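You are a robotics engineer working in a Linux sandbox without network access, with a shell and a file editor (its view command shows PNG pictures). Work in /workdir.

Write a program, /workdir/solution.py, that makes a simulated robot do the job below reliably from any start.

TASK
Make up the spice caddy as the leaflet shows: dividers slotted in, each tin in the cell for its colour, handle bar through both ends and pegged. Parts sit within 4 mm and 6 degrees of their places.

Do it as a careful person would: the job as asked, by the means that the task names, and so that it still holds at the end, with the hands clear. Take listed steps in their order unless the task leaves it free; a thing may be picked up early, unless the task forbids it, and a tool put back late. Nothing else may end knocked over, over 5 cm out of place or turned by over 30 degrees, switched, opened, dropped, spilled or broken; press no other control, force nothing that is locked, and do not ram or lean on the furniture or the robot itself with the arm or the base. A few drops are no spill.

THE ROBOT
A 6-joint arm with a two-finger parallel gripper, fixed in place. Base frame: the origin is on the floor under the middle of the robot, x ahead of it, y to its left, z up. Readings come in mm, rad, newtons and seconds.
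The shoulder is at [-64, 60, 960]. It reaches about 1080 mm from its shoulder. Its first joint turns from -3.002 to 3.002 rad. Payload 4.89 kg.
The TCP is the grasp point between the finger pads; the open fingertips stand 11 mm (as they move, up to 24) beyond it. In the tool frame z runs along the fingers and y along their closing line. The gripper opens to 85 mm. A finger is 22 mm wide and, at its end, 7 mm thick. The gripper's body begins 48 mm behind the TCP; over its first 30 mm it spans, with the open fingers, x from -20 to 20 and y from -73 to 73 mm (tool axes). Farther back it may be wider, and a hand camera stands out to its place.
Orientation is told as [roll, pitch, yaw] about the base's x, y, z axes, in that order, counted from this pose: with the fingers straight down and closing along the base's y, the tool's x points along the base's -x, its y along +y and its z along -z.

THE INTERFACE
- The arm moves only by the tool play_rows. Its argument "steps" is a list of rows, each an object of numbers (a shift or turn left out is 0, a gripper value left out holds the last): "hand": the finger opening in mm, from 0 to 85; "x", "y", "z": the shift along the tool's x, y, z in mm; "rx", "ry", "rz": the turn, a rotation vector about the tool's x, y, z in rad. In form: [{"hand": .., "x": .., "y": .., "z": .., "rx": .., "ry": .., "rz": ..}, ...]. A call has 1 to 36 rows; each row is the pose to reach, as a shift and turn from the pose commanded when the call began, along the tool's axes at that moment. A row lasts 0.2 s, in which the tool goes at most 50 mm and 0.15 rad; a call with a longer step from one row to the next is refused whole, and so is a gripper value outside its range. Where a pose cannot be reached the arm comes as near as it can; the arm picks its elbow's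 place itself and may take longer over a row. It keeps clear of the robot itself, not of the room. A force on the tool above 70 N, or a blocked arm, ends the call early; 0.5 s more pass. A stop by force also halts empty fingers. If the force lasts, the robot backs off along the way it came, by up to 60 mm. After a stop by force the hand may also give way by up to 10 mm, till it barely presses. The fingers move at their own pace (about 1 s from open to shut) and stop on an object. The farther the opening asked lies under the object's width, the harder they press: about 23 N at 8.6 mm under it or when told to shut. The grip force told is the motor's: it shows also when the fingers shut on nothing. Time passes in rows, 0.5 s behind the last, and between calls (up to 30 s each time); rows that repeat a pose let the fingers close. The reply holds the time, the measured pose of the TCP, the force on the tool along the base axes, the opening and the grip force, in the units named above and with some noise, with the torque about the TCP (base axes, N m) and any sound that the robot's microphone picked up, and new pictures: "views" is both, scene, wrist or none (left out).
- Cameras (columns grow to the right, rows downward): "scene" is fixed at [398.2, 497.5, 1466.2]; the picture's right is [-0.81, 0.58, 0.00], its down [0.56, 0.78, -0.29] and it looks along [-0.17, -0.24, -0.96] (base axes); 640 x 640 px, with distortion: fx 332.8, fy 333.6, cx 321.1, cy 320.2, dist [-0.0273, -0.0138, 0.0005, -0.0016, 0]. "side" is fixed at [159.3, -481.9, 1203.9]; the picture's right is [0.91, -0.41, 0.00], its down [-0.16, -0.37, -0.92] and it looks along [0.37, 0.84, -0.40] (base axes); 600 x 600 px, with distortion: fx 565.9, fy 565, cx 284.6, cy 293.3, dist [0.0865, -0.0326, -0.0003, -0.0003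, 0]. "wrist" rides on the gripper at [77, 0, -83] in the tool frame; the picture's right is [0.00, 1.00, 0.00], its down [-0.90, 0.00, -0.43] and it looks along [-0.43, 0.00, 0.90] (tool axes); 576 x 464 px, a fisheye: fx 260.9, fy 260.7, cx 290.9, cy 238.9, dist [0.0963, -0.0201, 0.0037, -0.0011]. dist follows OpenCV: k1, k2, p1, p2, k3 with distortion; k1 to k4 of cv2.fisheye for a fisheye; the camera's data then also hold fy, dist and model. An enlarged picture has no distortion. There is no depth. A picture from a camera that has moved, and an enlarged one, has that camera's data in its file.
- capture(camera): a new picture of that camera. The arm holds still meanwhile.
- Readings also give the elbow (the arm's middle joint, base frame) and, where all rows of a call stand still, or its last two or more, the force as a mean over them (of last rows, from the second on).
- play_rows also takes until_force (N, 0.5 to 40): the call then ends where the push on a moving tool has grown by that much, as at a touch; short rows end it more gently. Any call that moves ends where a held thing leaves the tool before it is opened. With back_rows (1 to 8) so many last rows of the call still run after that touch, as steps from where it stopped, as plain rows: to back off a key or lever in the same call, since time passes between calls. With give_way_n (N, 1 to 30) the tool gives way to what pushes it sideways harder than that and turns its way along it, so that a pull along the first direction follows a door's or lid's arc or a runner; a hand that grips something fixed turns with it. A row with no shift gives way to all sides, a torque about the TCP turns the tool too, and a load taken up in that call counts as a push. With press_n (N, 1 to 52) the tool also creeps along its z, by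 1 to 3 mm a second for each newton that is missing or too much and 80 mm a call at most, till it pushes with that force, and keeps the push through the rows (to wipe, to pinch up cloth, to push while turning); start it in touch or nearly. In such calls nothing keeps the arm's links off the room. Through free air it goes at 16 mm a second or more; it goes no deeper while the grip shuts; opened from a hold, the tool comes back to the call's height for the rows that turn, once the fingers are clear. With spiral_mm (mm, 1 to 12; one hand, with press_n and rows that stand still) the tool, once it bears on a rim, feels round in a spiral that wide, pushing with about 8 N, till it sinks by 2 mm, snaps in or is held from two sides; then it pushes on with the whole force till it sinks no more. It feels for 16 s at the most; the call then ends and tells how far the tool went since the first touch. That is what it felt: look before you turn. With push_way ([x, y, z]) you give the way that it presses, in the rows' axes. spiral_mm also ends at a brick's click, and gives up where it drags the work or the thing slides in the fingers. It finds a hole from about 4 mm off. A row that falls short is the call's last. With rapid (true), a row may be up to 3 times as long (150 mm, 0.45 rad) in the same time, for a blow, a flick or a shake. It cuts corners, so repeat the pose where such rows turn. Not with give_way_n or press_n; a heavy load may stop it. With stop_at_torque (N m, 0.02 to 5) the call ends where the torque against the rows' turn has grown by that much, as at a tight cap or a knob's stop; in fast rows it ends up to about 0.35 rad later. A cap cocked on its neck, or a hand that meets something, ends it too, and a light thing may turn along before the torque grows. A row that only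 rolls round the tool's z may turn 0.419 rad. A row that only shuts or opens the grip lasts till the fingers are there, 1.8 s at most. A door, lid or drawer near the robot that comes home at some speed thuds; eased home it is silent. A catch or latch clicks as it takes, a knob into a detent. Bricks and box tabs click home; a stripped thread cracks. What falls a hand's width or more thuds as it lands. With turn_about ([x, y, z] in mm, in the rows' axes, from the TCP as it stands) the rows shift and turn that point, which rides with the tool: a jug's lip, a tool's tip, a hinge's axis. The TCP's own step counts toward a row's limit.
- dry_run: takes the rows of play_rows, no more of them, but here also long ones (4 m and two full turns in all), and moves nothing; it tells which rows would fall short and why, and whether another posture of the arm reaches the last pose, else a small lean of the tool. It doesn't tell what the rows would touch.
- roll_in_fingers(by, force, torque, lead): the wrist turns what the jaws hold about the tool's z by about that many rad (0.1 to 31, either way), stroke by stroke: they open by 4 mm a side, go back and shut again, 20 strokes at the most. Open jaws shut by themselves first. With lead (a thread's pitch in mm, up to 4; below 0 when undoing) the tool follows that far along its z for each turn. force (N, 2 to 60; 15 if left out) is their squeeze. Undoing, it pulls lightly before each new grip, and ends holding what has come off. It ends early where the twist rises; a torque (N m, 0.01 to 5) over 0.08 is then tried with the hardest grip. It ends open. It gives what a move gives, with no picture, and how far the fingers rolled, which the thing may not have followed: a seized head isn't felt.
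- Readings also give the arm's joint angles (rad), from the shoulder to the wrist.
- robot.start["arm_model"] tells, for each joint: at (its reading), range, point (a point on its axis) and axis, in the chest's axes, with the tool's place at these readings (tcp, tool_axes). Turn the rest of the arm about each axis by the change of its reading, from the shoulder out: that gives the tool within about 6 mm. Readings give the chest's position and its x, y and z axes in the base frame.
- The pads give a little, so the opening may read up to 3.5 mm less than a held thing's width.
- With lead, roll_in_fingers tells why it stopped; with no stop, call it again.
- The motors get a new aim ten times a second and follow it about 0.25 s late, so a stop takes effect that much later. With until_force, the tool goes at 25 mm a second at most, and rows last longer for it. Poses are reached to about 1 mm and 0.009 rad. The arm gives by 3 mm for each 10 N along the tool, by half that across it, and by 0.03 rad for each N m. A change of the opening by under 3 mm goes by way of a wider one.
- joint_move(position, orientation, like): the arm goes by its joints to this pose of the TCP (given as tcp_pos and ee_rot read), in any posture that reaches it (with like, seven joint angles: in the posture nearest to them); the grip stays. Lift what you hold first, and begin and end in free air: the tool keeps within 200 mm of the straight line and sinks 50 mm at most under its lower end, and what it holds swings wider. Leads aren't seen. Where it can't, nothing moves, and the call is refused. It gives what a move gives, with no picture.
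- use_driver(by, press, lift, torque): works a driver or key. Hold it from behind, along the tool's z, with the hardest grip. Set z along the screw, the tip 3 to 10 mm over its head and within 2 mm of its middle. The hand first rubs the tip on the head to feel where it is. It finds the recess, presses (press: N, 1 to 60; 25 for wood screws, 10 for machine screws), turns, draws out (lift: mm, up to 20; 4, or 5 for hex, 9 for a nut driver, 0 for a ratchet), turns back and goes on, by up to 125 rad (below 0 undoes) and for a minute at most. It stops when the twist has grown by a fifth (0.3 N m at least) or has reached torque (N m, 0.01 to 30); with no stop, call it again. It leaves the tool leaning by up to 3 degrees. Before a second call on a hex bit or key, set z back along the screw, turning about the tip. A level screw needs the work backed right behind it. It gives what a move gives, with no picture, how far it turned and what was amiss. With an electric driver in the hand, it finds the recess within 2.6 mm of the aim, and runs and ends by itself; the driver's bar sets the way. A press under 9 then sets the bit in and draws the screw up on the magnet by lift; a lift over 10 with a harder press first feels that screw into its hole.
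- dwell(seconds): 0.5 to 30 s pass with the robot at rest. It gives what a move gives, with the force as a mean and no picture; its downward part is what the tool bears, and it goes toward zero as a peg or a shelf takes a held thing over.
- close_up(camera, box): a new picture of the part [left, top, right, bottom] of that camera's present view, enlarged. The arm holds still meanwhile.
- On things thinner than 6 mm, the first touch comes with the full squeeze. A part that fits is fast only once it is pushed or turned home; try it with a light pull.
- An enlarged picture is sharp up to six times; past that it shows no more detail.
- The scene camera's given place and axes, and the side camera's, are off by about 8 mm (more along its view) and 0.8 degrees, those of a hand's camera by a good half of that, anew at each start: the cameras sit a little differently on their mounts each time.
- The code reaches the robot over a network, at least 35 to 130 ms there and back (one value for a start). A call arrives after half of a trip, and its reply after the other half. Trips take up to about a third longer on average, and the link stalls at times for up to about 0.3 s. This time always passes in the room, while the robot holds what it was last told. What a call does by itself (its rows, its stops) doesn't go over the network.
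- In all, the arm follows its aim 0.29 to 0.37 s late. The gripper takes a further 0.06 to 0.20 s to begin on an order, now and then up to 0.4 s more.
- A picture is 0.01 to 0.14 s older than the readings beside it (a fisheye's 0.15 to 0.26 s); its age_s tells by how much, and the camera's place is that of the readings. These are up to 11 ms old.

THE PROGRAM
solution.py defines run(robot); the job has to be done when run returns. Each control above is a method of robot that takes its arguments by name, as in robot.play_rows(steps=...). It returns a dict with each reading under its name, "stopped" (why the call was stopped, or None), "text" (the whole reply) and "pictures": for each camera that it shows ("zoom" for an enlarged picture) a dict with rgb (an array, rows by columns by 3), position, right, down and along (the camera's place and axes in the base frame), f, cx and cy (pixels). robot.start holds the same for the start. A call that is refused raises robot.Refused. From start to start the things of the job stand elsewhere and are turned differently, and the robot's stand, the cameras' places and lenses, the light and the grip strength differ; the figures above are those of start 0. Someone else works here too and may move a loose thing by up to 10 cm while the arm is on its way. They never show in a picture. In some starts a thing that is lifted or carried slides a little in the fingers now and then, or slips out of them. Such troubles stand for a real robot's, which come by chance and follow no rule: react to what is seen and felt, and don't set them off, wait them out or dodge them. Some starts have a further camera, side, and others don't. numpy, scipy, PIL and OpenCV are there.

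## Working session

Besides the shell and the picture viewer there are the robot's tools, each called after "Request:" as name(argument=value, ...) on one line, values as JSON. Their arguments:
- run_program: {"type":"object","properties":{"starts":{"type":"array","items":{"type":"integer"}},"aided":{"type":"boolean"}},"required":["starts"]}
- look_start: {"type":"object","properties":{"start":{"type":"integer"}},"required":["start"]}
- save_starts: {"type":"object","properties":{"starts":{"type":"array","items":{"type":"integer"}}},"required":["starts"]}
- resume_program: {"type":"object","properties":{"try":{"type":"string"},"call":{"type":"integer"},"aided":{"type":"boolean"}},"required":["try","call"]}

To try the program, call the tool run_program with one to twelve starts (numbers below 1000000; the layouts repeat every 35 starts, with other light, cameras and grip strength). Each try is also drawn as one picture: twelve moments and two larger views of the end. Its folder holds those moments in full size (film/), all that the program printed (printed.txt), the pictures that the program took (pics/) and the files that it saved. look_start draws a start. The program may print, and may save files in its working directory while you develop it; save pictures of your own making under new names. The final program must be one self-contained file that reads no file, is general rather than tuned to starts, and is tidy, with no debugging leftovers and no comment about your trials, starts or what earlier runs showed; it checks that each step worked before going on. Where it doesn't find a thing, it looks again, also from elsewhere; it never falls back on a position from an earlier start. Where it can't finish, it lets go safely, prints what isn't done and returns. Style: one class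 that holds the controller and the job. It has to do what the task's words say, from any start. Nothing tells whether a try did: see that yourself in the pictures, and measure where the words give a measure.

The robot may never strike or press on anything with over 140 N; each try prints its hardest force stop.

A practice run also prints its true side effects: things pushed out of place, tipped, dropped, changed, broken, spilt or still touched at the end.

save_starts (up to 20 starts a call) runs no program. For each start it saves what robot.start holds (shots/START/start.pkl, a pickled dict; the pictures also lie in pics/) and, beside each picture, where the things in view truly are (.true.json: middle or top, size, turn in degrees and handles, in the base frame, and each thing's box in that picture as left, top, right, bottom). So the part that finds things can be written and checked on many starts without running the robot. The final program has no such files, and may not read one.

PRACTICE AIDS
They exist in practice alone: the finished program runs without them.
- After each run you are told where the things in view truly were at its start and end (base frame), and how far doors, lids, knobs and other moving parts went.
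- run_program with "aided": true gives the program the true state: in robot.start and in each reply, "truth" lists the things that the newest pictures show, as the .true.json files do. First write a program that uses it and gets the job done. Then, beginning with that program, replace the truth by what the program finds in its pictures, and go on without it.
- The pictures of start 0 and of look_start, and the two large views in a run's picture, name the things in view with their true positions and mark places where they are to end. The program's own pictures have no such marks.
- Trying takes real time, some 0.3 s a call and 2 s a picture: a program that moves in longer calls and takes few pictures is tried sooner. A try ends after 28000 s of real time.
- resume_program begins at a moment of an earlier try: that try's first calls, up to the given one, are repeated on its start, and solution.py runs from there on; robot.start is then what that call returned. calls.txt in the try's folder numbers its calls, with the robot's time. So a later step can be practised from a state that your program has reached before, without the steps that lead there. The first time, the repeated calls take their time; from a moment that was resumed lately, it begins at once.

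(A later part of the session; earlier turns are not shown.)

```bash
cd /workdir && cat src/b_view.py src/c_edge.py
```

```text
# ---------------------------------------------------------------- pictures

def make_view(picture):
    """A picture with its camera. `told` is the camera's pose as read, `pose` the best known one."""
    u, _, vt = np.linalg.svd(np.column_stack([picture['right'], picture['down'], picture['along']]))
    told = pose(picture['position'], u @ vt)
    rgb = np.asarray(picture['rgb'], np.float32) / 255
    return Record(rgb=rgb, lab=cv2.cvtColor(rgb, cv2.COLOR_RGB2Lab) * np.float32([1, 1.5, 1.5]), told=told, pose=told,
                  focal=np.array([picture['f'], picture.get('fy', picture['f'])]),
                  middle=np.array([picture['cx'], picture['cy']]) - 0.5, model=picture.get('model'),
                  dist=picture.get('dist'), usable=np.ones(rgb.shape[:2], np.float32),
                  brightness=max(np.percentile(rgb[::8, ::8].max(-1), 75), 0.05), cast=np.ones(3))


def project(view, points, camera=None):
    q = apply(inverse(view.pose if camera is None else camera), points)
    if view.model == 'fisheye':
        radius = np.maximum(np.hypot(q[..., 0], q[..., 1]), 1e-9)
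        angle = np.minimum(np.arctan2(radius, q[..., 2]), 1.6)
        flat = q[..., :2] * (angle * np.polyval([*view.dist[::-1], 1], angle ** 2) / radius)[..., None]
    else:
        flat = q[..., :2] / np.maximum(q[..., 2:], 1.0)
        if view.dist is not None:
            k1, k2, p1, p2, k3 = view.dist
            r2 = np.minimum((flat ** 2).sum(-1, keepdims=True), 2.5)
            flat = flat * (np.polyval([k3, k2, k1, 1], r2) + 2 * flat @ [[p2], [p1]]) + r2 * [p2, p1]
    return view.middle + view.focal * flat


def sample(image, pixels):
    """The image's values at pixels of any shape; zero outside."""
    flat = np.clip(pixels.reshape(-1, 2), -9, 9999).astype(np.float32)
    count = len(flat)
    flat = np.pad(flat, ((0, 256 - count % 256), (0, 0))).reshape(-1, 256, 2)
    values = cv2.remap(image, flat, None, cv2.INTER_LINEAR)
    return values.reshape(-1, *image.shape[2:])[:count].reshape(*pixels.shape[:-1], *image.shape[2:])


def mask_hand(view, opening, mount, spare):
    """Marks the parts of a wrist picture that the gripper or the lens's rim takes up."""
    tip, y = fingertip(opening), opening / 2
    parts = [box_corners((-22, -75, -75), (22, 75, -44))]
    for s in (1, -1):
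        parts.append(box_corners((-11 - spare, s * (y - spare), tip - 40), (11 + spare, s * (y + 13 + spare), tip + spare)))
        parts.append(np.vstack([box_corners((-16, s * (y - spare), tip - 45), (16, s * (y + 30), tip - 35 + spare)),
                                box_corners((-22, 0, -70), (22, s * 78, -55))]))
    for corners in parts:
        points = np.vstack([corners * share + corner * (1 - share) for corner in corners for share in (0.5, 1)])
        pixels = np.clip(project(view, points, CAMERA @ mount), -9999, 9999)
        cv2.fillConvexPoly(view.usable, cv2.convexHull(pixels.astype(np.int32)), 0)
    if view.model == 'fisheye':
        rows, columns = np.indices(view.usable.shape)
        view.usable[np.hypot(columns - view.middle[0], rows - view.middle[1]) > 1.19 * view.focal[0]] = 0


def in_sight(view, points, solids=()):
    return (sample(view.usable, project(view, points)) > 0.99) & ~hidden(points, view.pose[:3, 3], solids)


def plane_grid(rectangle, step, z):
    x, y = np.meshgrid(np.arange(rectangle[0], rectangle[1], step), np.arange(rectangle[2], rectangle[3], step),
                       indexing='ij')
    return np.stack([x, y, np.full(x.shape, z)], -1).astype(float)


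# ---------------------------------------------------------------- fitting shapes to edges

def along_edges(segments, step):
    """Points along straight edges, each followed by its edge's direction."""
    rows = []
    for a, b in np.asarray(segments, float):
        count = max(1, round(np.linalg.norm(b - a) / step))
        rows += [np.r_[a + (b - a) * (k + 0.5) / count, unit(b - a)] for k in range(count)]
    return np.array(rows).reshape(-1, 6)


def loop(corners):
    return list(zip(corners, [*corners[1:], corners[0]]))


def frame_edges(x0, x1, y0, y1, z):
    return loop([(x0, y0, z), (x1, y0, z), (x1, y1, z), (x0, y1, z)])


def caddy_edges():
    segments = []
    for s in (1, -1):
        segments += [((s * x, -140, z), (s * x, 140, z)) for x, z in ((69.2, 0), (69.2, RIM_Z))]
        segments += [((s * 57.5, y - 22, RIM_Z), (s * 57.5, y + 22, RIM_Z)) for y in CELL_Y]
        segments += [((x - 22, s * 142.7, RIM_Z), (x + 22, s * 142.7, RIM_Z)) for x in CELL_X]
        segments += loop([(x, s * END_OUT, z) for x, z in END_OUTLINE])
        segments += loop([(x, s * END_IN, z) for x, z in END_OUTLINE])[1:6]
    return segments


def mat_edges():
    segments = frame_edges(*MAT, 0)
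    for (x, y), (dx, dy) in [(stand, SHORT[:2] / 2) for stand in SHORT_STANDS] + [(LONG_STAND, LONG[1::-1] / 2)]:
        segments += frame_edges(x - dx, x + dx, y - dy, y + dy, SHORT[2])
    return segments


CADDY_OUTLINE = along_edges(caddy_edges(), 4)


def placed(t, outline):
    return apply(t, outline[:, :3]), outline[:, 3:] @ t[:3, :3].T


def find_edges(view, place, outline, reach, solids=()):
    """Looks across each point of an outline for the picture's edge, up to `reach` mm to either side.

    Each edge found is told as the normal of its plane through the camera, in the camera's axes.
    """
    outline = outline[in_sight(view, apply(place, outline[:, :3]), solids)] if len(outline) else outline
    if not len(outline):
        return Record(view=view, points=np.zeros((0, 3)), normals=np.zeros((0, 3)), blur=np.zeros(0), tried=0)
    points, tangents = placed(place, outline)
    eye = view.pose[:3, 3]
    across = unit(np.cross(tangents, points - eye))
    pixels = project(view, points)
    sideways, lengthways = project(view, points + across) - pixels, unit(project(view, points + tangents) - pixels)
    scale = np.maximum(np.linalg.norm(sideways, axis=1), 0.05)
    span = max(2, int(reach * np.median(scale))) + 1
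    steps = np.arange(-span - 1.0, span + 2)
    track = pixels[:, None] + unit(sideways)[:, None] * steps[:, None]
    profile = np.mean([sample(view.lab, track + lengthways[:, None] * d) for d in (-2, -1, 0, 1, 2)], 0)
    change = np.linalg.norm(profile[:, 2:] - profile[:, :-2], axis=2)
    inner = change[:, 1:-1]
    merit = (np.minimum(inner, 15) * np.exp(-1.5 * (steps[2:-2] / span) ** 2)
             * (inner >= change[:, 2:]) * (inner > change[:, :-2]) * (inner > 3))
    best = merit.argmax(1)
    before, peak, after = (change[np.arange(len(best)), best + k] for k in range(3))
    offset = (steps[best + 2] + 0.5 * (before - after) / np.minimum(before - 2 * peak + after, -1e-6)) / scale
    normals = unit(np.cross(tangents, points + across * offset[:, None] - eye)) @ view.pose[:3, :3]
    found = merit.max(1) > 0
    return Record(view=view, points=outline[found, :3], normals=normals[found], tried=len(points),
                  blur=np.hypot(0.16, 0.3 / scale[found]))


def misfit(edges, place, camera=None):
    """How far the model's points lie from the edges found."""
    local = apply(inverse(edges.view.pose if camera is None else camera) @ place, edges.points)
    return np.einsum('ij,ij->i', local, edges.normals)


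def settle(errors, x, blur, reach, spread):
    """Robust least squares. `spread` tells how far each unknown may plausibly lie from zero."""
    width = np.maximum(1.5 * blur, reach / 4)
    base = errors(x)
    slopes = np.column_stack([(errors(x + step) - base) * 1000 for step in np.diag(spread) / 1000])
    change = np.zeros(len(x))
    for _ in range(8):
        weights = 0.3 / (width ** 2 + (base + slopes @ change) ** 2)
        change = -np.linalg.solve(slopes.T * weights @ slopes + np.eye(len(x)), slopes.T * weights @ base + x / spread)
    return x + change * spread


def agreement(found, errors):
    """The share of the visible outline that lies on an edge of the pictures."""
    blur = np.concatenate([edges.blur for edges in found])
    return (abs(errors) < 3 * blur).sum() / (sum(edges.tried for edges in found) + 8)


def fit_shape(views, outline, guess, reaches, spread, solids=(), pivot=None):
    """The pose at which a shape fits the pictures best, and its agreement with them.

    `outline` gives the shape's edges as they are seen from an eye in its own frame. `spread` tells how freely the
    shape may shift along and turn about the axes of `pivot` (the work frame's, if left out).
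    """
    x, spread = np.zeros(6), np.maximum(spread, 1e-6)
    pivot = pose(guess[:3, 3]) if pivot is None else pivot
    offset = inverse(pivot) @ guess

    def errors(trial):
        return np.concatenate([misfit(edges, nudged(pivot, trial) @ offset) for edges in found])

    for reach in reaches:
        place = nudged(pivot, x) @ offset
        found = [find_edges(view, place, outline(apply(inverse(place), view.pose[:3, 3])), reach, solids)
                 for view in views]
        x = settle(errors, x, np.concatenate([edges.blur for edges in found]), reach, spread)
    return nudged(pivot, x) @ offset, agreement(found, errors(x))


def calibrate(views, work, reaches):
    """Fits the work frame and the error of the wrist camera's mount to pictures of the caddy and its mat."""
    outline = np.vstack([CADDY_OUTLINE, along_edges(mat_edges(), 12)])
    x, spread = np.zeros(12), np.array([30, 30, 3, 0.002, 0.002, 0.05, 3, 3, 6, 0.007, 0.007, 0.007])

    def camera(view, trial):
        return inverse(nudged(work, trial)) @ nudged(view.told, trial[6:])

    def errors(trial):
        return np.concatenate([misfit(edges, pose(), camera(edges.view, trial)) for edges in found])

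    for reach in reaches:
        for view in views:
            view.pose = camera(view, x)
        found = [find_edges(view, pose(), outline, reach, CADDY) for view in views]
        x = settle(errors, x, np.concatenate([edges.blur for edges in found]), reach, spread)
    for view in views:
        view.pose = camera(view, x)
    return nudged(work, x), nudged(pose(), x[6:]), agreement(found, errors(x))


def edge_spectrum(views, grid):
    """The Fourier transform of the directions of the edges that the pictures show on a level grid."""
    total, count = np.zeros(grid.shape[:2], np.complex64), np.full(grid.shape[:2], 0.5, np.float32)
    for view in views:
        rows, columns = np.nonzero(sample(view.usable, project(view, grid[::8, ::8])))
        if len(rows):
            window = np.s_[8 * max(rows.min() - 1, 0):8 * rows.max() + 8, 8 * max(columns.min() - 1, 0):8 * columns.max() + 8]
            pixels = project(view, grid[window])
            usable = cv2.erode(sample(view.usable, pixels), np.ones((3, 3)))
            dx, dy = np.gradient(sample(cv2.GaussianBlur(view.lab, (3, 3), 0), pixels), axis=(0, 1))
            direction = ((dx + 1j * dy) ** 2).sum(-1)
            total[window] += usable * direction / (abs(direction) + 12)
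            count[window] += usable
    return fft.fft2(ndimage.gaussian_filter(total / count, 1.2)[::2, ::2])


def match_edges(views, outline, area, step, yaws):
    """Slides level edges over an area. For each yaw it yields the places and how well the edges match there."""
    grid = plane_grid(area, step / 2, 0.0)
    spectra = {z: edge_spectrum(views, grid + z * Z) for z in np.unique(outline[:, 2])}
    for yaw in yaws:
        points, tangents = placed(pose(rotation=turn(Z, yaw)), outline)
        total = 0
        for z, spectrum in spectra.items():
            level = outline[:, 2] == z
            template = np.zeros_like(spectrum)
            cells = np.round(points[level, :2] / step).astype(int) % spectrum.shape
            np.add.at(template, tuple(cells.T), -(tangents[level, :2] @ [1, 1j]) ** 2)
            total = total + spectrum * fft.fft2(template).conj()
        yield yaw, grid[::2, ::2], fft.ifft2(total).real / len(outline)


def find_mat(view):
    """The pose of the work frame at which the mat, and the caddy facing the robot on it, match a picture best."""
    outline = along_edges(caddy_edges() + mat_edges(), 6)
    outline = outline[np.isin(outline[:, 2], (0, SHORT[2], RIM_Z)) & (outline[:, 5] == 0)] + [0, 0, MAT_HEIGHT, 0, 0, 0]
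    matches = []
    for yaw, grid, score in match_edges([view], outline, (-320, 1600, -1200, 1200), 6, np.radians(np.arange(-120, 120, 1.5))):
        score = score * (abs(np.hypot(grid[..., 0], grid[..., 1]) - 700) < 300) * (grid @ heading(yaw) > 0)
        best = np.unravel_index(score.argmax(), score.shape)
        matches.append((score[best], pose(grid[best] + MAT_HEIGHT * Z, turn(Z, yaw))))
    return max(matches, key=lambda match: match[0])[1]


def find_leaflet(views):
    """The leaflet with the prop behind it, as a solid."""
    outline = along_edges(loop(LEAFLET), 8)
    views = [view for view in views if in_sight(view, outline[:, :3] + 190 * X).sum() > 10]
    fits = [fit_shape(views, lambda eye: outline, pose((x, y, 0), turn(Z, yaw)), (24, 16, 10, 6, 3, 2),
                      [40, 40, 1, 0, 0.02, 0.2], CADDY)
            for x in (170, 210) for y in (-50, -15, 20) for yaw in (-0.12, 0, 0.12)]
    place = max(fits, key=lambda result: result[1])[0]
    return moved([solid(LEAFLET + [(x, y, TABLE_Z) for x in (-3, 200) for y in (-210, 210)], 2)], place)
```

```bash
cd /workdir && cat src/d_parts.py
```

```text
# ---------------------------------------------------------------- the parts

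def flat_outline(corners, segments, step):
    """The visible edges of a convex body with flat faces, as a function of the eye's place."""
    edges, planes = along_edges(segments, step), solid(corners).planes
    on_face = abs(edges[:, :3] @ planes[:, :3].T + planes[:, 3]) < 0.1
    return lambda eye: edges[(on_face & (planes @ [*eye, 1] > 0)).any(1)]


def round_outline(profile, solids, step):
    """The visible edges of a turned body, given by heights and radii, as a function of the eye's place."""
    corners = np.array([(0, 0, profile[0][0]), *((radius, 0, z) for z, radius in profile), (0, 0, profile[-1][0])], float)
    normals = np.cross(Y, unit(np.diff(corners, axis=0)))
    rims = np.array([np.array([corners[k], Y, normals[k - 1], normals[k]]) @ turn(Z, a)
                     for k in range(1, len(normals)) if np.cross(normals[k], normals[k - 1])[1] > 0.5
                     for a in around(int(6.3 * corners[k, 0] / step))])
    sharp = np.einsum('ij,ij->i', rims[:, 2], rims[:, 3]) < 0.5
    flank = along_edges([(a, b) for a, b in zip(corners, corners[1:]) if b[2] - a[2] > 3], step)

    def outline(eye):
        faces_seen = (np.einsum('ijk,ik->ij', rims[:, 2:], eye - rims[:, 0]) > 0).sum(1)
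        rows = rims[(faces_seen == 1) | (sharp & (faces_seen == 2)), :2].reshape(-1, 6)
        cosine = (flank[:, 0] + flank[:, 3] / flank[:, 5] * (eye[2] - flank[:, 2])) / max(np.hypot(*eye[:2]), 1e-6)
        radius, _, z, outward, _, upward = flank[abs(cosine) < 0.8].T
        for side in (1, -1):
            a = np.arctan2(eye[1], eye[0]) + side * np.arccos(cosine[abs(cosine) < 0.8])
            rows = np.vstack([rows, np.column_stack([radius * np.cos(a), radius * np.sin(a), z,
                                                     outward * np.cos(a), outward * np.sin(a), upward])])
        return rows[~hidden(rows[:, :3], eye, solids)] if len(rows) else rows

    return outline


def box_edges(size):
    return [(a, b) for a, b in itertools.combinations(box_corners(-size / 2, size / 2), 2) if (a != b).sum() == 1]


def hold(cost, point, bite, width, tilt=0.0):
    """A way to hold a part: `point` of it lies between the pads, `bite` mm above the fingertips."""
    tool = pose(point, turn(Y, tilt) @ TOOL_DOWN) @ pose((bite - fingertip(width)) * Z)
    return Record(cost=cost, tool=tool, width=width)


def rest(rotation, height, level, contour, yaws, beyond=0.0):
    """A way for a part to rest, with the contour that it then shows `level` mm over its origin.

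    Crosswise marks `beyond` its ends count against edges that run on farther than the part's own would.
    """
    edges = along_edges(loop([(x, y, level) for x, y in contour]), 1.5)
    marks = [(x + np.sign(x) * (6 + d), y, level, *Y) for x, y in contour for d in np.arange(beyond)]
    return Record(rotation=rotation, height=height, edges=np.vstack([edges, *marks]), yaws=yaws)


def oblong(length, width):
    return np.array([(-1, -1), (1, -1), (1, 1), (-1, 1)]) * [length / 2, width / 2]


def ring(radius):
    return [radius * heading(a)[:2] for a in around(28)]


def box_paint(size):
    return np.array([np.r_[x * size[0] * X + normal * size / 2, normal]
                     for x in np.linspace(-0.42, 0.42, 24) for normal in (Y, -Y, Z, -Z)])


def round_paint(radius, heights, top):
    return np.array([np.r_[radius * heading(a) + z * Z, heading(a)] for z in heights for a in around(24)]
                    + [np.r_[radius / 2 * heading(a) + top * Z, Z] for a in around(6)])


def divider_shape(size, notches, side):
    corners, yaws = box_corners(-size / 2, size / 2), around(int(size[0] / 2)) / 2
    segments = box_edges(size) + [((x + dx, y, 0), (x + dx, y, side * 18))
                                  for x in notches for dx in (-3, 3) for y in (-2.5, 2.5)]
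    return Record(
        bodies=[solid(corners)], skin=box_skin(-size / 2, size / 2, 12), outline=flat_outline(corners, segments, 3),
        paint=box_paint(size), detail=2.5, turns=around(2),
        rests=[rest(np.eye(3), 18, 18, oblong(size[0], 5), yaws, 25)],
        holds=[hold(abs(x) / 15 + 4 * abs(tilt), (x, 0, 9), 10, 5, tilt)
               for x in (0, -18, 18, -34, 34) for tilt in (0, -0.3, 0.3, -0.55, 0.55) if x * tilt >= 0])


def bar_shape():
    main = BAR - [10, 0, 0]
    corners = np.vstack([box_corners(-main / 2, main / 2), box_corners((-190, -5, -5), (190, 5, 5))])
    segments = [(a, b) for a, b in box_edges(main) if a[0] != b[0]]
    for s in (1, -1):
        segments += loop([(s * 190, y, z) for y, z in oblong(10, 10)])
        for z in (-8, 8):
            segments += loop([4.5 * heading(a) + [s * PEG_HOLE, 0, z] for a in around(16)])
    return Record(
        bodies=[solid(corners)], skin=box_skin(-BAR / 2, BAR / 2, 10), outline=flat_outline(corners, segments, 4),
        paint=box_paint(BAR), detail=4.0, turns=around(2),
        rests=[rest(np.eye(3), height, 8, oblong(376, 16), around(200) / 2, 70) for height in (8, 18)],
        holds=[hold(abs(x - 24) / 10 + 5 * abs(tilt), (s * x, 0, 0), 5.5, 16, tilt)
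               for x in (24, 45, 70) for s in (1, -1) for tilt in (0, -0.3, 0.3)])


def tin_shape():
    bodies = [solid(round_skin(TIN, 7))]
    return Record(
        bodies=bodies, skin=round_skin(TIN, 12), outline=round_outline(TIN_PROFILE, bodies, 3),
        paint=round_paint(21.5, (-28, -20, -12, 32), 40), detail=3.0, turns=around(60),
        rests=[rest(np.eye(3), 40, 39.5, ring(22), [0.0]),
               rest(turn(Y, np.pi / 2), 21.7, 3, oblong(81, 44), around(24) / 2)],
        holds=[hold(4 * abs(tilt) + extra, (0, 0, z), bite, 44, tilt)
               for tilt in np.arange(-7, 8) * 0.15 for z, bite, extra in ((28, 12, 0), (31, 7, 3))],
        side_holds=[hold(3 * abs(tilt) + abs(z) / 20 + extra, (0, 0, z), bite, 44, side * np.pi / 2 + tilt)
                    for tilt in np.arange(-4, 5) * 0.23 for side in (1, -1) for z in (0, -25, 25)
                    for bite, extra in ((10, 0), (5, 3))]
        + [Record(cost=5 + 2 * shy, tool=pose(rotation=turn(X, side * np.pi / 2)) @ pose(-(1 + 12 * shy) * Z), width=80)
           for side in (1, -1) for shy in (0, 1)])


def peg_shape():
    bodies, side = [solid(round_skin([section], 4), 3) for section in PEG], [(-32, 3), (-8, 4), (-8, 7), (8, 7)]
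    return Record(
        bodies=bodies, skin=round_skin(PEG, 6), outline=round_outline(PEG_PROFILE, bodies, 1.5),
        paint=round_paint(6.8, (-4, 2), 8), detail=2.0, turns=around(36),
        rests=[rest(np.eye(3), 32, 7, ring(6.6), [0.0]),
               rest(turn(Y, np.pi / 2), 7, 0, side + [(x, -y) for x, y in side[::-1]], around(32))],
        holds=[hold(abs(x) / 4 + 5 * abs(tilt), (x, 0, 2), 7, 14, tilt)
               for x in (0, -4, 4) for tilt in np.arange(-4, 5) * 0.22])


SHAPES = {'short divider': divider_shape(SHORT, [0], 1), 'long divider': divider_shape(LONG, SLOTS, -1),
          'tin': tin_shape(), 'bar': bar_shape(), 'peg': peg_shape()}
END_FOR_END = pose(rotation=turn(X, np.pi))


def part_solids(part):
    return moved(part.shape.bodies, part.pose)


@contextmanager
def supposing(part, place):
    """Puts a part elsewhere (or, given None, nowhere) for the sake of a plan."""
    real, part.pose = part.pose, place
    try:
        yield
    finally:
        part.pose = real


# ---------------------------------------------------------------- finding the parts

def guesses(views, shape, resting, area):
    """The poses in an area at which the pictures most look like a part that rests in the given way."""
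    result, rim = [], abs(resting.edges[:, :2]).max() * np.array([-1, 1, -1, 1])
    for z in (0.0, TABLE_Z):
        best, yaws = -1.0, 0.0
        outline = resting.edges + [0, 0, z + resting.height, 0, 0, 0]
        for yaw, grid, score in match_edges(views, outline, area + rim, shape.detail, resting.yaws):
            best, yaws = np.maximum(score, best), np.where(score > best, yaw, yaws)
        borne = within(MAT, grid, -8) if z == 0 else within(TABLE, grid) & ~within(MAT, grid, 20)
        peaks = borne & within(area, grid) & (best == ndimage.maximum_filter(best, 5)) & (best > 0.06)
        result += zip(best[peaks], grid[peaks] + (z + resting.height) * Z, yaws[peaks])
    result.sort(key=lambda guess: -guess[0])
    return [pose(place, turn(Z, yaw) @ resting.rotation) for _, place, yaw in result[:120]]


def colour_seen(views, paint, place, solids):
    """The usual colour of points on a surface, each given with its normal, against the pictures' brightness."""
    samples = [np.full((1, 3), 9.0)]
    for view in views:
        points, normals = placed(place, paint)
        facing = np.einsum('ij,ij->i', normals, unit(view.pose[:3, 3] - points)) > 0.22
        rgb = sample(view.rgb, project(view, points[facing & in_sight(view, points, solids)]))
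        samples.append(rgb[np.median(rgb, 1) < 0.85] / (view.brightness * view.cast))
    return np.median(np.vstack(samples), 0)


def colour_error(rgb, name):
    def spot(hue, saturation, lightness):
        return saturation * min(1, lightness / 0.35) * heading(np.radians(hue)) + 0.3 * np.log(lightness + 0.05) * Z

    return np.linalg.norm(spot(*cv2.cvtColor(np.float32([[rgb]]), cv2.COLOR_RGB2HSV)[0, 0]) - spot(*COLOURS[name]))


def showing(views, shape, place):
    return [view for view in views if in_sight(view, apply(place, shape.skin[::5])).any()]


def sightings(views, shape, colours, area, solids, count):
    """Where the pictures show parts of a shape in one of the colours, the surest first."""
    def likely(place, overlap, tolerance):
        if clearance(place[None, :3, 3], solids) < 1 or clearance(apply(place, shape.skin), solids) < -overlap:
            return False
        rgb = colour_seen(showing(views, shape, place), shape.paint, place, solids)
        return min(colour_error(rgb, name) for name in colours) < tolerance

    found, reaches = [], shape.detail * np.array([3, 2, 1.4, 1, 0.6, 0.4])
    for resting in shape.rests:
        for guess in itertools.islice((g for g in guesses(views, shape, resting, area) if likely(g, 14, 0.4)), count):
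            seen = showing(views, shape, guess)
            place, fit = max((fit_shape(seen, shape.outline, start, reaches, [5, 5, 5, 0.03, 0.03, 0.03], solids)
                              for start in (guess, guess @ END_FOR_END)), key=lambda result: result[1])
            if fit > 0.55 and likely(place, 5, 0.33):
                found.append(Record(pose=place, fit=fit, rgb=colour_seen(seen, shape.paint, place, solids), shape=shape))
    distinct = []
    for sighting in sorted(found, key=lambda sighting: -sighting.fit):
        if all(clearance(apply(sighting.pose, shape.skin * 0.7), part_solids(other)) > 0 for other in distinct):
            distinct.append(sighting)
    return distinct


def kit():
    """The parts in the order of the leaflet's steps, each with its seat in the caddy's frame."""
    def part(kind, name, colour, place, yaw=0.0):
        return Record(kind=kind, name=name, colour=colour, shape=SHAPES[kind], seat=pose(place, turn(Z, yaw)),
                      pose=None, last=None, staged=False, done=False)

    parts = [part('short divider', f'short divider {k + 1}', 'birch', (0, y, FLOOR_Z + 18)) for k, y in enumerate(SLOTS)]
    parts.append(part('long divider', 'long divider', 'birch', (0, 0, FLOOR_Z + 18), np.pi / 2))
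    parts += [part('tin', f'{colour} tin', colour, (x, y, FLOOR_Z + 40))
              for x, row in zip(CELL_X, ROWS) for y, colour in zip(CELL_Y, row)]
    parts.append(part('bar', 'handle bar', 'walnut', (0, 0, HOLE_Z), np.pi / 2))
    return parts + [part('peg', f'{side} peg', 'brass', (0, y, HOLE_Z + 16))
                    for side, y in (('right', -PEG_HOLE), ('left', PEG_HOLE))]
```

```bash
cd /workdir && cat src/m_arm.py src/n_track.py
```

```text
class Trouble(Exception):
    """A step did not go as it should."""


class CaddyMaker:
    """Controls the robot and does the job."""

    def __init__(self, robot):
        self.robot = robot
        self.lens = make_view(robot.start['pictures']['wrist'])
        self.base = pose(np.add(robot.start['chest position'], robot.start['arm_model']['point'][0]))
        self.work = pose()          # the work frame in the base frame
        self.mount = pose()         # the wrist camera's true pose in its told one
        self.trim = pose()          # the tool's pose by the camera's readings, in the one by its own
        self.cast = np.ones(3)      # the colour that grey has in the wrist pictures
        self.bench = []
        self.caddy = None           # the caddy's pose
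        self.parts = []
        self.held = None
        self.in_hand = pose()       # the held part's pose in the tool frame
        self.reply = robot.start

    # ------------------------------------------------------------ readings and reach

    @property
    def reading(self):
        return pose(self.reply['tcp_pos'], Rotation.from_euler('xyz', self.reply['ee_rot']).as_matrix() @ TOOL_DOWN)

    @property
    def tool(self):
        return inverse(self.work) @ self.reading @ self.trim

    @property
    def joints(self):
        return np.delete(self.reply['joint angles'], 2)

    @property
    def opening(self):
        return float(np.clip(self.reply['gripper_width'], 0, 85))

    @property
    def force(self):
        return self.work[:3, :3].T @ self.reply['force']

    def solve(self, tool):
        return arm_joints(inverse(self.base) @ self.work @ tool)

    def tool_at(self, joints):
        return inverse(self.work) @ self.base @ arm_links(joints)[0]

    def homeward(self, point):
        return unit((apply(inverse(self.work), self.base[:3, 3]) - point) * [1, 1, 0])

    def obstacles(self, *but):
        others = [part for part in self.parts if part.pose is not None and all(part is not p for p in (self.held, *but))]
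        caddy = [] if self.caddy is None else moved(CADDY, self.caddy)
        return self.bench + caddy + [body for part in others for body in part_solids(part)]

    def room(self, joints, solids, opening, load=None):
        """The least distance of arm, hand and load from the solids."""
        origin = inverse(self.work) @ self.base
        tool, spine = arm_links(joints)
        skin = hand_skin(round(opening)) if load is None else np.vstack([hand_skin(round(opening)), load])
        return min(clearance(apply(origin @ tool, skin), solids),
                   clearance(apply(origin, spine), solids, ARM_RADIUS + 30) - ARM_RADIUS)

    # ------------------------------------------------------------ moving

    def play(self, poses, hand=None, **options):
        """Moves through the poses, one per row; tells whether the move ran to its end."""
        aim = self.tool
        for first in range(0, len(poses), 36):
            steps = [inverse(aim) @ target for target in poses[first:first + 36]]
            rows = [dict(zip(('x', 'y', 'z', 'rx', 'ry', 'rz'), map(float, [*step[:3, 3], *rotvec(step[:3, :3])])))
                    for step in steps]
            if hand is not None:
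                rows = [dict(row, hand=float(hand)) for row in rows]
            self.reply = self.robot.play_rows(steps=rows, **options)
            if self.reply['stopped']:
                return False
            aim = aim @ steps[-1]
        return True

    def grip(self, opening):
        self.reply = self.robot.play_rows(steps=[{'hand': float(np.clip(opening, 0, 85))}] * 2)

    def feel(self, targets, force):
        """Moves straight from pose to pose unless something pushes back; tells whether it arrived."""
        return self.play([step for a, b in zip([self.tool, *targets], targets) for step in line(a, b, 7, 0.04)],
                         until_force=force)

    def raised(self, tool, height):
        """Joint angles for the pose at that height, drawn toward the robot as far as its reach demands."""
        for pull in range(0, 500, 20):
            joints = self.solve(shifted(tool, max(height - tool[2, 3], 0) * Z + pull * self.homeward(tool[:3, 3])))
            if joints is not None:
                return joints
        return None

    def rows_through(self, corners):
        """Joint angles, one set per row, for a smooth move that rounds the given corners."""
        path = np.array(corners)
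        for _ in range(4):
            cuts = np.stack([0.75 * path[:-1] + 0.25 * path[1:], 0.25 * path[:-1] + 0.75 * path[1:]], 1)
            path = np.vstack([path[0], cuts.reshape(-1, 6), path[-1]])
        poses = [arm_links(joints)[0] for joints in path]
        rows = np.cumsum([0] + [max(np.divide(gap(a, b), (42, 0.12))) + 1e-6 for a, b in zip(poses, poses[1:])])
        ramp = np.arange(int(rows[-1]) + 4) + 0.5
        speeds = np.minimum(np.minimum(ramp, ramp[::-1]) / 3, 1)
        stations = np.cumsum(speeds) / speeds.sum() * rows[-1]
        return np.column_stack([np.interp(stations, rows, column) for column in path.T])

    def travel(self, target, hand=None):
        """Moves to a pose by a way that keeps clear of everything known."""
        start, goal = self.joints, self.solve(target)
        if goal is None:
            raise Trouble('a pose is out of reach')
        solids, opening = self.obstacles(), max(self.opening, hand or 0)
        load = apply(self.in_hand, self.held.shape.skin) if self.held else None
        ends = [(self.tool_at(joints), self.room(joints, solids, opening, load)) for joints in (start, goal)]

        def clear(joints, caution):
            tool = self.tool_at(joints)
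            needed = min(22, *(room - 2 + caution * gap(tool, end)[0] for end, room in ends))
            return self.room(joints, solids, opening, load) >= needed

        top = max(self.tool[2, 3], target[2, 3])
        ways = [(0, 0), *itertools.product((1, 2), (30, 90, 160, 240))]
        for caution, (repeats, rise) in itertools.product((0.12, 0.03, 0.0), ways):
            vias = [self.raised(end, min(top + rise, max(top, 400))) for end, _ in ends for _ in range(repeats)]
            if all(via is not None for via in vias):
                rows = self.rows_through([start, *vias, goal])
                if all(clear(joints, caution) for joints in np.vstack([rows, (rows[1:] + rows[:-1]) / 2])):
                    if not self.play([self.tool_at(joints) for joints in rows] + [target] * 2, hand):
                        raise Trouble(f"a move was stopped: {self.reply['stopped']}")
                    return
        raise Trouble('no clear way was found')

    # ------------------------------------------------------------ looking

    def picture(self, points=None):
        """A wrist picture; given points, a close-up that takes them in."""
        if points is None:
            picture = self.robot.capture(camera='wrist')['pictures']['wrist']
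        else:
            size = np.array(self.lens.rgb.shape[1::-1])
            pixels = np.clip(project(self.lens, points, self.tool @ CAMERA @ self.mount), 0, size)
            half = np.clip(np.ptp(pixels, axis=0).max() / 2, 48, 180)
            middle = np.clip((pixels.min(0) + pixels.max(0)) / 2, half, size - half)
            box = [int(value) for value in (*(middle - half), *(middle + half))]
            picture = self.robot.close_up(camera='wrist', box=box)['pictures']['zoom']
        view = make_view(picture)
        view.pose, view.cast = inverse(self.work) @ view.told @ self.mount, self.cast
        self.trim = inverse(self.reading) @ view.told @ inverse(CAMERA)
        mask_hand(view, self.opening, self.mount, 2.5)
        return view

    def look(self, target, radius, earlier=(), distance=250, rather=Z):
        """Takes a close-up of a place, from a direction unlike those of the earlier views."""
        solids = self.obstacles()
        blinds = [body for body in solids if clearance(target[None], [body]) > 12]
        spots = target + np.array([0.5 * min(radius, 40) * heading(a) for a in around(6)])
        load = apply(self.in_hand, self.held.shape.skin) if self.held else None
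        options = []
        for tilt, bearing in [(0, 0), *itertools.product((0.25, 0.5, 0.75, 1.0), around(12))]:
            lean = turn(heading(bearing), tilt)
            eye = target + distance * lean[:, 2]
            cost = 4 * np.linalg.norm(lean[:, 2] - rather) ** 2 + 6 * hidden(spots, eye, blinds).mean()
            cost += sum(3 * np.exp(-(np.linalg.norm(unit(view.pose[:3, 3] - target) - lean[:, 2]) / 0.4) ** 2)
                        for view in earlier)
            for yaw in around(8):
                rotation = lean @ turn(Z, yaw) @ turn(Y, CAMERA_PITCH - 0.25) @ TOOL_DOWN
                joints = self.solve(pose(eye - rotation @ CAMERA_PLACE, rotation))
                if joints is not None and joints[2] > 0.3:
                    options.append((cost + 0.3 * abs(joints - self.joints).max() + 0.1 * abs(joints[5]), joints))
        for _, joints in sorted(options, key=lambda option: option[0]):
            if self.room(joints, solids, self.opening, load) >= 25 and self.tool_at(joints)[2, 3] > 125:
                self.travel(self.tool_at(joints))
                return self.picture(target + radius * np.vstack([np.eye(3), -np.eye(3)]) @ self.tool[:3, :3].T)
        raise Trouble('a place cannot be looked at')

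    def find_caddy(self):
        """Sets the work frame from a wrist picture taken high over the table."""
        guess = find_mat(make_view(self.robot.start['pictures']['scene']))
        bearing = np.arctan2(*(guess[1::-1, 3] - self.base[1::-1, 3]))
        self.play(line(self.tool, shifted(self.tool, (MAT_HEIGHT + 400 - self.tool[2, 3]) * Z), 40))
        for angle in (bearing, bearing + 0.2, 0.0, 0.5, -0.5):
            place = self.base[:3, 3] * [1, 1, 0] + 520 * heading(angle) + (MAT_HEIGHT + 460) * Z
            self.travel(pose(place, turn(Z, angle / 2) @ turn(Y, -0.15) @ TOOL_DOWN), 85)
            view = self.picture()
            work, _, fit = calibrate([view], find_mat(view), (12, 8, 5, 3))
            if fit > 0.4:
                self.work, self.bench, self.caddy = work, bench_solids(), pose()
                return view
        raise Trouble('the caddy was not found')

    def survey(self):
        """Close-ups that show each part of the table from several sides."""
        views = []
        for x, y in ((-130, -370), (90, -370), (30, -110), (-130, -125), (-130, 125), (30, 110), (90, 370), (-130, 370)):
            here = []
            for _ in range(3):
                here.append(self.look(np.array([x, y, 30.0]), 175, here, 400))
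            views += here
        return views

    # ------------------------------------------------------------ keeping track of things

    def take_stock(self, views, area=(-290, 300, -560, 560)):
        """Gives the parts whose places are unknown those that the pictures show."""
        for kind in ('tin', 'bar', 'long divider', 'short divider', 'peg'):
            wanted = [part for part in self.parts if part.kind == kind and part.pose is None]
            seen = wanted and sightings(views, SHAPES[kind], {part.colour for part in wanted}, area, self.obstacles(),
                                        10 + len(wanted))
            if seen:
                costs = [[10 * colour_error(sighting.rgb, part.colour) ** 2 - 2 * sighting.fit
                          + (gap(sighting.pose, part.seat)[0] / 3000) ** 2 for sighting in seen] for part in wanted]
                for row, column in zip(*linear_sum_assignment(costs)):
                    wanted[row].pose = seen[column].pose
                    note('found', wanted[row].name, seen[column].pose[:3, 3], seen[column].pose[:3, 2], round(seen[column].fit, 2), round(colour_error(seen[column].rgb, wanted[row].colour), 2), len(seen))

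    def get_bearings(self):
        """Finds the caddy, calibrates the wrist camera and finds the parts."""
        overview = self.find_caddy()
        views = self.survey()
        self.work, self.mount, fit = calibrate([overview, *views], self.work, (14, 10, 7, 5, 3, 2, 1.5, 1, 1))
        note('calib', six(self.work), six(self.mount), round(fit, 2))
        if fit < 0.5:
            raise Trouble('the wrist camera could not be calibrated')
        self.bench += find_leaflet([overview, *views])
        mat = plane_grid(np.add(MAT, (10, -10, 10, -10)), 25, 0.0).reshape(-1, 3)
        grey = colour_seen(views, np.hstack([mat, np.tile(Z, (len(mat), 1))]), pose(), self.obstacles())
        self.cast[:] = grey / grey.mean()
        self.parts = kit()
        self.take_stock(views)

    def search(self, part):
        """Looks for a part round where it was last, then all over the table."""
        views = []
        if part.last is not None:
            x, y = part.last[:2]
            for count in (2, 2):
                for _ in range(count):
                    views.append(self.look(np.array([x, y, 30.0]), 170, views, 380))
                self.take_stock(views, (x - 160, x + 160, y - 160, y + 160))
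                if part.pose is not None:
                    return
        self.take_stock(views + self.survey())
        if part.pose is None:
            raise Trouble('it was not found')

    def lose(self, part, why):
        part.last, part.pose, part.done = part.pose[:3, 3], None, False
        return Trouble(why)

    def track_caddy(self, view):
        """Follows the caddy, which stands loose on the mat, and all that is in it."""
        solids = self.obstacles() + (moved(self.held.shape.bodies, self.tool @ self.in_hand) if self.held else [])
        place, fit = fit_shape([view], lambda eye: CADDY_OUTLINE, self.caddy, (4, 2.5, 1.5, 1), [2, 2, 0.4, 0, 0, 0.01], solids)
        note('caddy', six(place), round(fit, 2))
        if fit > 0.4:
            for part in self.parts:
                if part.done:
                    part.pose = place @ inverse(self.caddy) @ part.pose
            self.caddy = place

    def close_up(self, part):
        """A close-up of a part and a little of what is round it."""
        return self.picture(apply(part.pose, part.shape.skin + 12 * np.sign(part.shape.skin)))

    def measure(self, part, views, spread):
        """Corrects a part's pose from pictures; tells whether they show it near where it should be."""
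        reaches = part.shape.detail * np.array([2, 1.4, 1, 0.6, 0.4, 0.3])
        place, fit = max((fit_shape(views, part.shape.outline, part.pose, reaches[first:], spread, self.obstacles(part))
                          for first in (0, 3)), key=lambda result: result[1])
        note('measure', part.name, place[:3, 3] - part.pose[:3, 3], six(place @ inverse(part.pose))[3:], round(fit, 2))
        if fit > 0.45:
            part.pose = place
        return fit > 0.45

    def check_hold(self):
        """Makes sure that the part is still in the fingers, and sees how it sits there."""
        part, tool = self.held, self.tool
        part.pose = tool @ self.in_hand
        view = self.close_up(part)
        tool = self.tool
        reaches = part.shape.detail * np.array([4, 3, 2, 1.4, 1, 0.6, 0.4, 0.3])
        place, fit = max((fit_shape([view], part.shape.outline, tool @ self.in_hand, reaches[first:],
                                    [3, 0.7, 3, 0.005, 0.05, 0.005], self.obstacles(), tool @ pose(12 * Z))
                          for first in (0, 5)), key=lambda result: result[1])
        note('in hand', part.name, six(inverse(tool) @ place @ inverse(self.in_hand)), round(fit, 2), self.opening)
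        if fit > 0.45:
            self.in_hand = inverse(tool) @ place
```

```bash
cd /workdir && cat src/p_plan.py src/q_job.py w/dev.py w/mk.sh
```

```text
    # ------------------------------------------------------------ choosing grasps

    def effort(self, stages, solids, limit):
        """How awkward a series of tool poses, each with its opening, is; infinite where it exceeds the limit."""
        total = 0.0
        for tool, opening in stages:
            joints = self.solve(tool)
            if joints is None or tool[2, 2] > -0.25:
                return np.inf
            posture = 10 * max(0, 0.5 - joints[2]) + 0.05 * joints[5] ** 2 + 2 * (1 + tool[2, 2])
            room = self.room(joints, solids, opening) if posture < limit else 0
            total = max(total, posture + max(0, 10 - room) ** 2 / 8)
            if room < 1.5 or total >= limit:
                return np.inf
        return total

    def best_pick(self, part, way, solids, limit):
        """The least awkward grasp that holds a part in a given way."""
        best = Record(cost=limit, tool=None)
        for angle, (play, extra) in itertools.product(part.shape.turns, ((16, 0), (8, 2.5))):
            tool, opening = part.pose @ pose(rotation=turn(Z, angle)) @ way.tool, min(85, way.width + play)
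            stages = [(tool, way.width), *((tool @ pose(-back * Z), opening) for back in (0, 25, HOVER)),
                      (shifted(tool, 40 * Z), way.width)]
            cost = extra + self.effort(stages, solids, best.cost - extra)
            if cost < best.cost:
                best = Record(cost=cost, tool=tool, opening=opening, width=way.width, angle=angle, way=way)
        return best

    def best_put(self, part, way, routes, solids, limit):
        """The least awkward of the routes, and of the part's turns on it, to put down a part held in a given way."""
        best = Record(cost=limit, route=None)
        for route, angle in itertools.product(routes, part.shape.turns):
            route = [place @ pose(rotation=turn(Z, angle)) for place in route]
            tools = [place @ way.tool for place in route[::-1]]
            stages = [(tools[0] @ pose(-back * Z), way.width + RELEASE) for back in (0, 25, HOVER)]
            cost = self.effort(stages + [(tool, way.width) for tool in tools[1:]], solids, best.cost)
            if cost < best.cost:
                best = Record(cost=cost, route=route)
        return best

    def plan(self, part, routes, holds=None, limit=40.0):
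        """The best grasp for taking a part along one of the routes, and that route; None if there is none."""
        solids, best = self.obstacles(part), None
        for way in sorted(holds or part.shape.holds, key=lambda way: way.cost):
            pick = self.best_pick(part, way, solids, limit - way.cost)
            if pick.tool is not None:
                put = self.best_put(part, way, routes, solids, limit - way.cost - pick.cost)
                if put.route is not None:
                    limit = way.cost + pick.cost + put.cost
                    best = Record(pick=pick, route=put.route, cost=limit)
        return best

    def free_spots(self, part):
        """A few open places on the mat where a part can be put down to take a new grip."""
        solids = [body for body in self.obstacles(part) if body.high[2] > 5]
        spots = []
        for spot in plane_grid(np.add(MAT, (40, -39, 40, -39)), 20, 0.0).reshape(-1, 3):
            joints = self.solve(pose(spot + 90 * Z, TOOL_DOWN))
            if joints is not None and 0.9 < joints[2] < 2.4 and clearance(spot[None] + 6 * Z, solids, 50) > 40:
                spots.append((clearance(spot[None] + 80 * Z, solids, 90) - np.linalg.norm(spot) / 20, spot))
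        chosen = []
        for _, spot in sorted(spots, key=lambda option: -option[0]):
            if all(np.linalg.norm(spot - other) > 90 for other in chosen):
                chosen.append(spot)
        return chosen[:4]

    def plan_upright(self, part):
        """A plan that stands a tin in an open place."""
        return self.plan(part, [[pose(spot + z * Z) for z in (70, 40)] for spot in self.free_spots(part)])

    def plan_nearer(self, part):
        """A plan that lays a tin down where, and turned so that, it can be stood up."""
        for spot, swing in itertools.product(self.free_spots(part), (0.0, 0.6, -0.6, 1.2, -1.2)):
            lying = pose(spot + 21.7 * Z, axis_frame(turn(Z, swing) @ self.homeward(spot)))
            if clearance(apply(lying, part.shape.skin), [body for body in self.obstacles(part) if body.high[2] > 5]) < 12:
                continue
            with supposing(part, lying):
                onward = self.plan_upright(part)
            if onward and onward.cost < 9:
                return self.plan(part, [[shifted(lying, 30 * Z), lying]], part.shape.side_holds)
        return None

    # ------------------------------------------------------------ handling parts

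    def withdraw(self, opening):
        """Opens the fingers and draws the hand back along itself."""
        self.grip(opening)
        self.held = None
        target = self.tool @ pose(-HOVER * Z)
        self.play(line(self.tool, target, 12) + [target] * 2)

    def grasp(self, part, pick):
        """Takes hold of a part after a last look at it; tells False if that look calls for a new plan."""
        self.travel(pick.tool @ pose(-HOVER * Z), pick.opening)
        planned = part.pose
        if not self.measure(part, [self.close_up(part)], [5, 5, 0.4, 0.003, 0.003, 0.05]):
            raise self.lose(part, 'it is no longer where it was')
        tool = part.pose @ inverse(planned) @ pick.tool
        if gap(tool, pick.tool)[0] > 3 or gap(tool, pick.tool)[1] > 0.04:
            return False
        if not self.feel([tool @ pose(-40 * Z), tool], 4):
            self.withdraw(pick.opening)
            raise self.lose(part, 'the fingers met something on their way to it')
        self.grip(pick.width - 12)
        note('grasp', part.name, six(inverse(tool) @ self.tool), self.opening, self.force)
        if not -4.5 < self.opening - pick.width < 2.5:
            self.withdraw(pick.opening)
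            raise self.lose(part, 'the fingers did not close on it')
        self.held = part
        self.in_hand = pose((inverse(self.tool) @ tool)[:3, 3] * [1, 0, 1]) @ inverse(pick.way.tool)
        return True

    def guide(self, route, force, beyond=0.0):
        """Feels the held part along a route, and on by `beyond`; tells by how much it stopped short of the end."""
        direction = unit(route[-1][:3, 3] - route[-2][:3, 3])
        self.feel([place @ inverse(self.in_hand) for place in (*route[:-1], shifted(route[-1], beyond * direction))], force)
        note('guide', six(inverse(route[-1]) @ self.tool @ self.in_hand), self.force, str(self.reply['stopped'])[:40])
        return (route[-1] - self.tool @ self.in_hand)[:3, 3] @ direction

    def carry_out(self, part, plan, seating=False):
        """Picks a part up and puts it down at the end of the plan's route."""
        note('plan', part.name, round(plan.cost, 1), 'hold', six(plan.pick.way.tool @ pose(rotation=TOOL_DOWN)), plan.pick.opening, 'to', plan.route[-1][:3, 3])
        planned = self.seat_of(part) if seating else pose()
        if not self.grasp(part, plan.pick):
            return
        self.play(line(self.tool, shifted(self.tool, 40 * Z), 8))
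        self.travel(plan.route[0] @ inverse(self.in_hand))
        self.guide(plan.route[:2], 4)
        for _ in range(4):
            self.play([self.tool])
            self.check_hold()
            route = plan.route[1:]
            if seating:
                self.track_caddy(self.picture())
                route = [self.seat_of(part) @ inverse(planned) @ place for place in route]
            if self.guide(route, 5, 0 if part.kind == 'bar' else 3) < 6:
                break
            self.feel([route[-2] @ inverse(self.in_hand), route[0] @ inverse(self.in_hand)], 15)
        else:
            raise Trouble('it does not go in')
        part.pose = self.tool @ self.in_hand
        self.withdraw(plan.pick.width + RELEASE)
        self.inspect(part)

    def inspect(self, part):
        if not self.measure(part, [self.close_up(part)], [3, 3, 1, 0.02, 0.02, 0.02]):
            raise self.lose(part, 'it is not where it was put')

    # ------------------------------------------------------------ the job

    def seat_of(self, part):
        """Where a part belongs; a peg goes by the bar's hole."""
        seat = self.caddy @ part.seat
        if part.kind != 'peg':
            return seat
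        bar = next(other for other in self.parts if other.kind == 'bar')
        holes = apply(bar.pose, [(-PEG_HOLE, 0, 0), (PEG_HOLE, 0, 0)])
        return pose([*min(holes, key=lambda hole: np.linalg.norm(hole - seat[:3, 3]))[:2], seat[2, 3]], seat[:3, :3])

    def seated(self, part):
        error = inverse(self.caddy @ part.seat) @ part.pose
        if np.linalg.norm(error[:3, 3]) < 30: note('seated?', part.name, error[:3, 3], error[:2, 2] * 57)
        return np.linalg.norm(error[:3, 3]) < (1.8 if part.kind == 'bar' else 3.0) and error[2, 2] > np.cos(0.08)

    def routes_in(self, part):
        """The ways to a part's seat: where careful moving begins, where the last look is taken, and on to the end."""
        seat = self.seat_of(part)
        if part.kind == 'long divider':
            return [[shifted(seat @ pose(rotation=turn(Z, side * yaw)), rise * Z)
                     for yaw, rise in ((0.35, 110), (0.35, 43), (0, 43), (0, 0))] for side in (1, -1)]
        if part.kind == 'bar':
            return [[seat @ pose(side * back * X) for back in (385, 358, 153)] for side in (1, -1)]
        rises = {'short divider': (70, 44, 0), 'tin': (105, 90, 45, 0), 'peg': (60, 33, 0)}[part.kind]
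        return [[shifted(seat, rise * Z) for rise in rises]]

    def threaded(self, bar):
        """Whether the bar passes through one of the caddy's holes."""
        holes = apply(inverse(bar.pose) @ self.caddy, [(0, side * (END_IN + END_OUT) / 2, HOLE_Z) for side in (1, -1)])
        return (abs(holes) < BAR / 2).all(1).any()

    def draw_through(self, bar):
        """Takes the threaded bar near its leading end and draws it through the second hole to its seat."""
        seat = self.seat_of(bar)
        if seat[:3, 0] @ bar.pose[:3, 0] < 0:
            seat = seat @ pose(rotation=turn(Z, np.pi))
        behind = (inverse(seat) @ bar.pose)[0, 3]
        route = [seat @ pose(behind * X), seat]
        solids, options = self.obstacles(bar), []
        for x, tilt, angle in itertools.product((120, 90, 60), (0, -0.3, 0.3), around(2)):
            way = hold((120 - x) / 15 + 5 * abs(tilt), (-np.sign(behind) * np.cos(angle) * x, 0, 0), 5.5, 16, tilt)
            tools = [place @ pose(rotation=turn(Z, angle)) @ way.tool for place in (bar.pose, seat)]
            cost = way.cost + self.effort([(tool @ pose(-back * Z), 30) for tool in tools for back in (0, HOVER)], solids, 40)
            options.append(Record(cost=cost, tool=tools[0], opening=30, width=16, angle=angle, way=way))
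        pick = min(options, key=lambda option: option.cost)
        note('draw', behind, pick.cost)
        if np.isinf(pick.cost):
            raise Trouble('it cannot be reached')
        if self.grasp(bar, pick):
            self.guide([place @ pose(rotation=turn(Z, pick.angle)) for place in route], 8)
            bar.pose = self.tool @ self.in_hand
            self.withdraw(30)
            self.inspect(bar)

    def advance(self, part):
        """Takes a part one move nearer to its seat."""
        if part.kind == 'bar':
            part.pose = max(part.pose, part.pose @ END_FOR_END, key=lambda place: place[2, 2])
            if self.threaded(part):
                return self.draw_through(part)
        plan = self.plan(part, self.routes_in(part), limit=8 if part.kind == 'tin' and not part.staged else 40)
        if plan:
            return self.carry_out(part, plan, seating=True)
        if part.kind == 'tin':
            plan = self.plan_upright(part)
            part.staged = True
            if abs(part.pose[2, 2]) < 0.5 and not (plan and plan.cost < 10):
                plan = self.plan_nearer(part) or plan
        if not plan:
            raise Trouble('no way to take it was found')
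        self.carry_out(part, plan)

    def fit_in(self, part):
        for _ in range(7):
            try:
                if part.pose is None:
                    self.search(part)
                if not self.seated(part):
                    self.advance(part)
                part.done = self.seated(part)
                if part.done:
                    return
            except Trouble as trouble:
                note('TROUBLE', part.name, trouble)
                print(f'{part.name}: {trouble}')
                if self.held:
                    raise
        raise Trouble(f'the {part.name} could not be fitted')

    def make_up(self):
        self.get_bearings()
        for part in self.parts:
            self.fit_in(part)


def run(robot):
    CaddyMaker(robot).make_up()

import pickle as _pk, time as _tm, traceback as _tb
np.set_printoptions(precision=1,suppress=True,linewidth=200)
def six(t): return np.r_[t[:3,3],rotvec(t[:3,:3])*1000]
_LOG=[]; _F=[None]
def note(*a):
    print(f'[{len(_LOG)}]',*a,file=_F[0],flush=True)
class Logged:
    def __init__(s,robot): s.r=robot; s.start=robot.start; s.Refused=robot.Refused
    def __getattr__(s,name):
        def call(**kw):
            o=getattr(s.r,name)(**kw)
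            _LOG.append((name,kw,dict(o,pictures={k:{a:b for a,b in c.items() if a!='rgb'} for k,c in (o.get('pictures') or {}).items()})))
            return o
        return call
_run=run
def run(robot):
    _F[0]=open('notes.txt','w'); t=_tm.time()
    try: _run(Logged(robot))
    except Exception: print(_tb.format_exc()[-900:])
    finally: _pk.dump(dict(start=robot.start,log=_LOG),open('log.pkl','wb'))
    print('calls',len(_LOG),'real',round(_tm.time()-t),'cpu',round(_tm.process_time()))
#!/bin/bash
cd /workdir
if [ "$1" = final ]; then cat src/[a-z]_*.py | grep -v -E '(^|[ :])note\(' > solution.py; else cat src/[a-z]_*.py w/dev.py $1 > solution.py; fi
python3 -c "import solution" && wc -l solution.py
```

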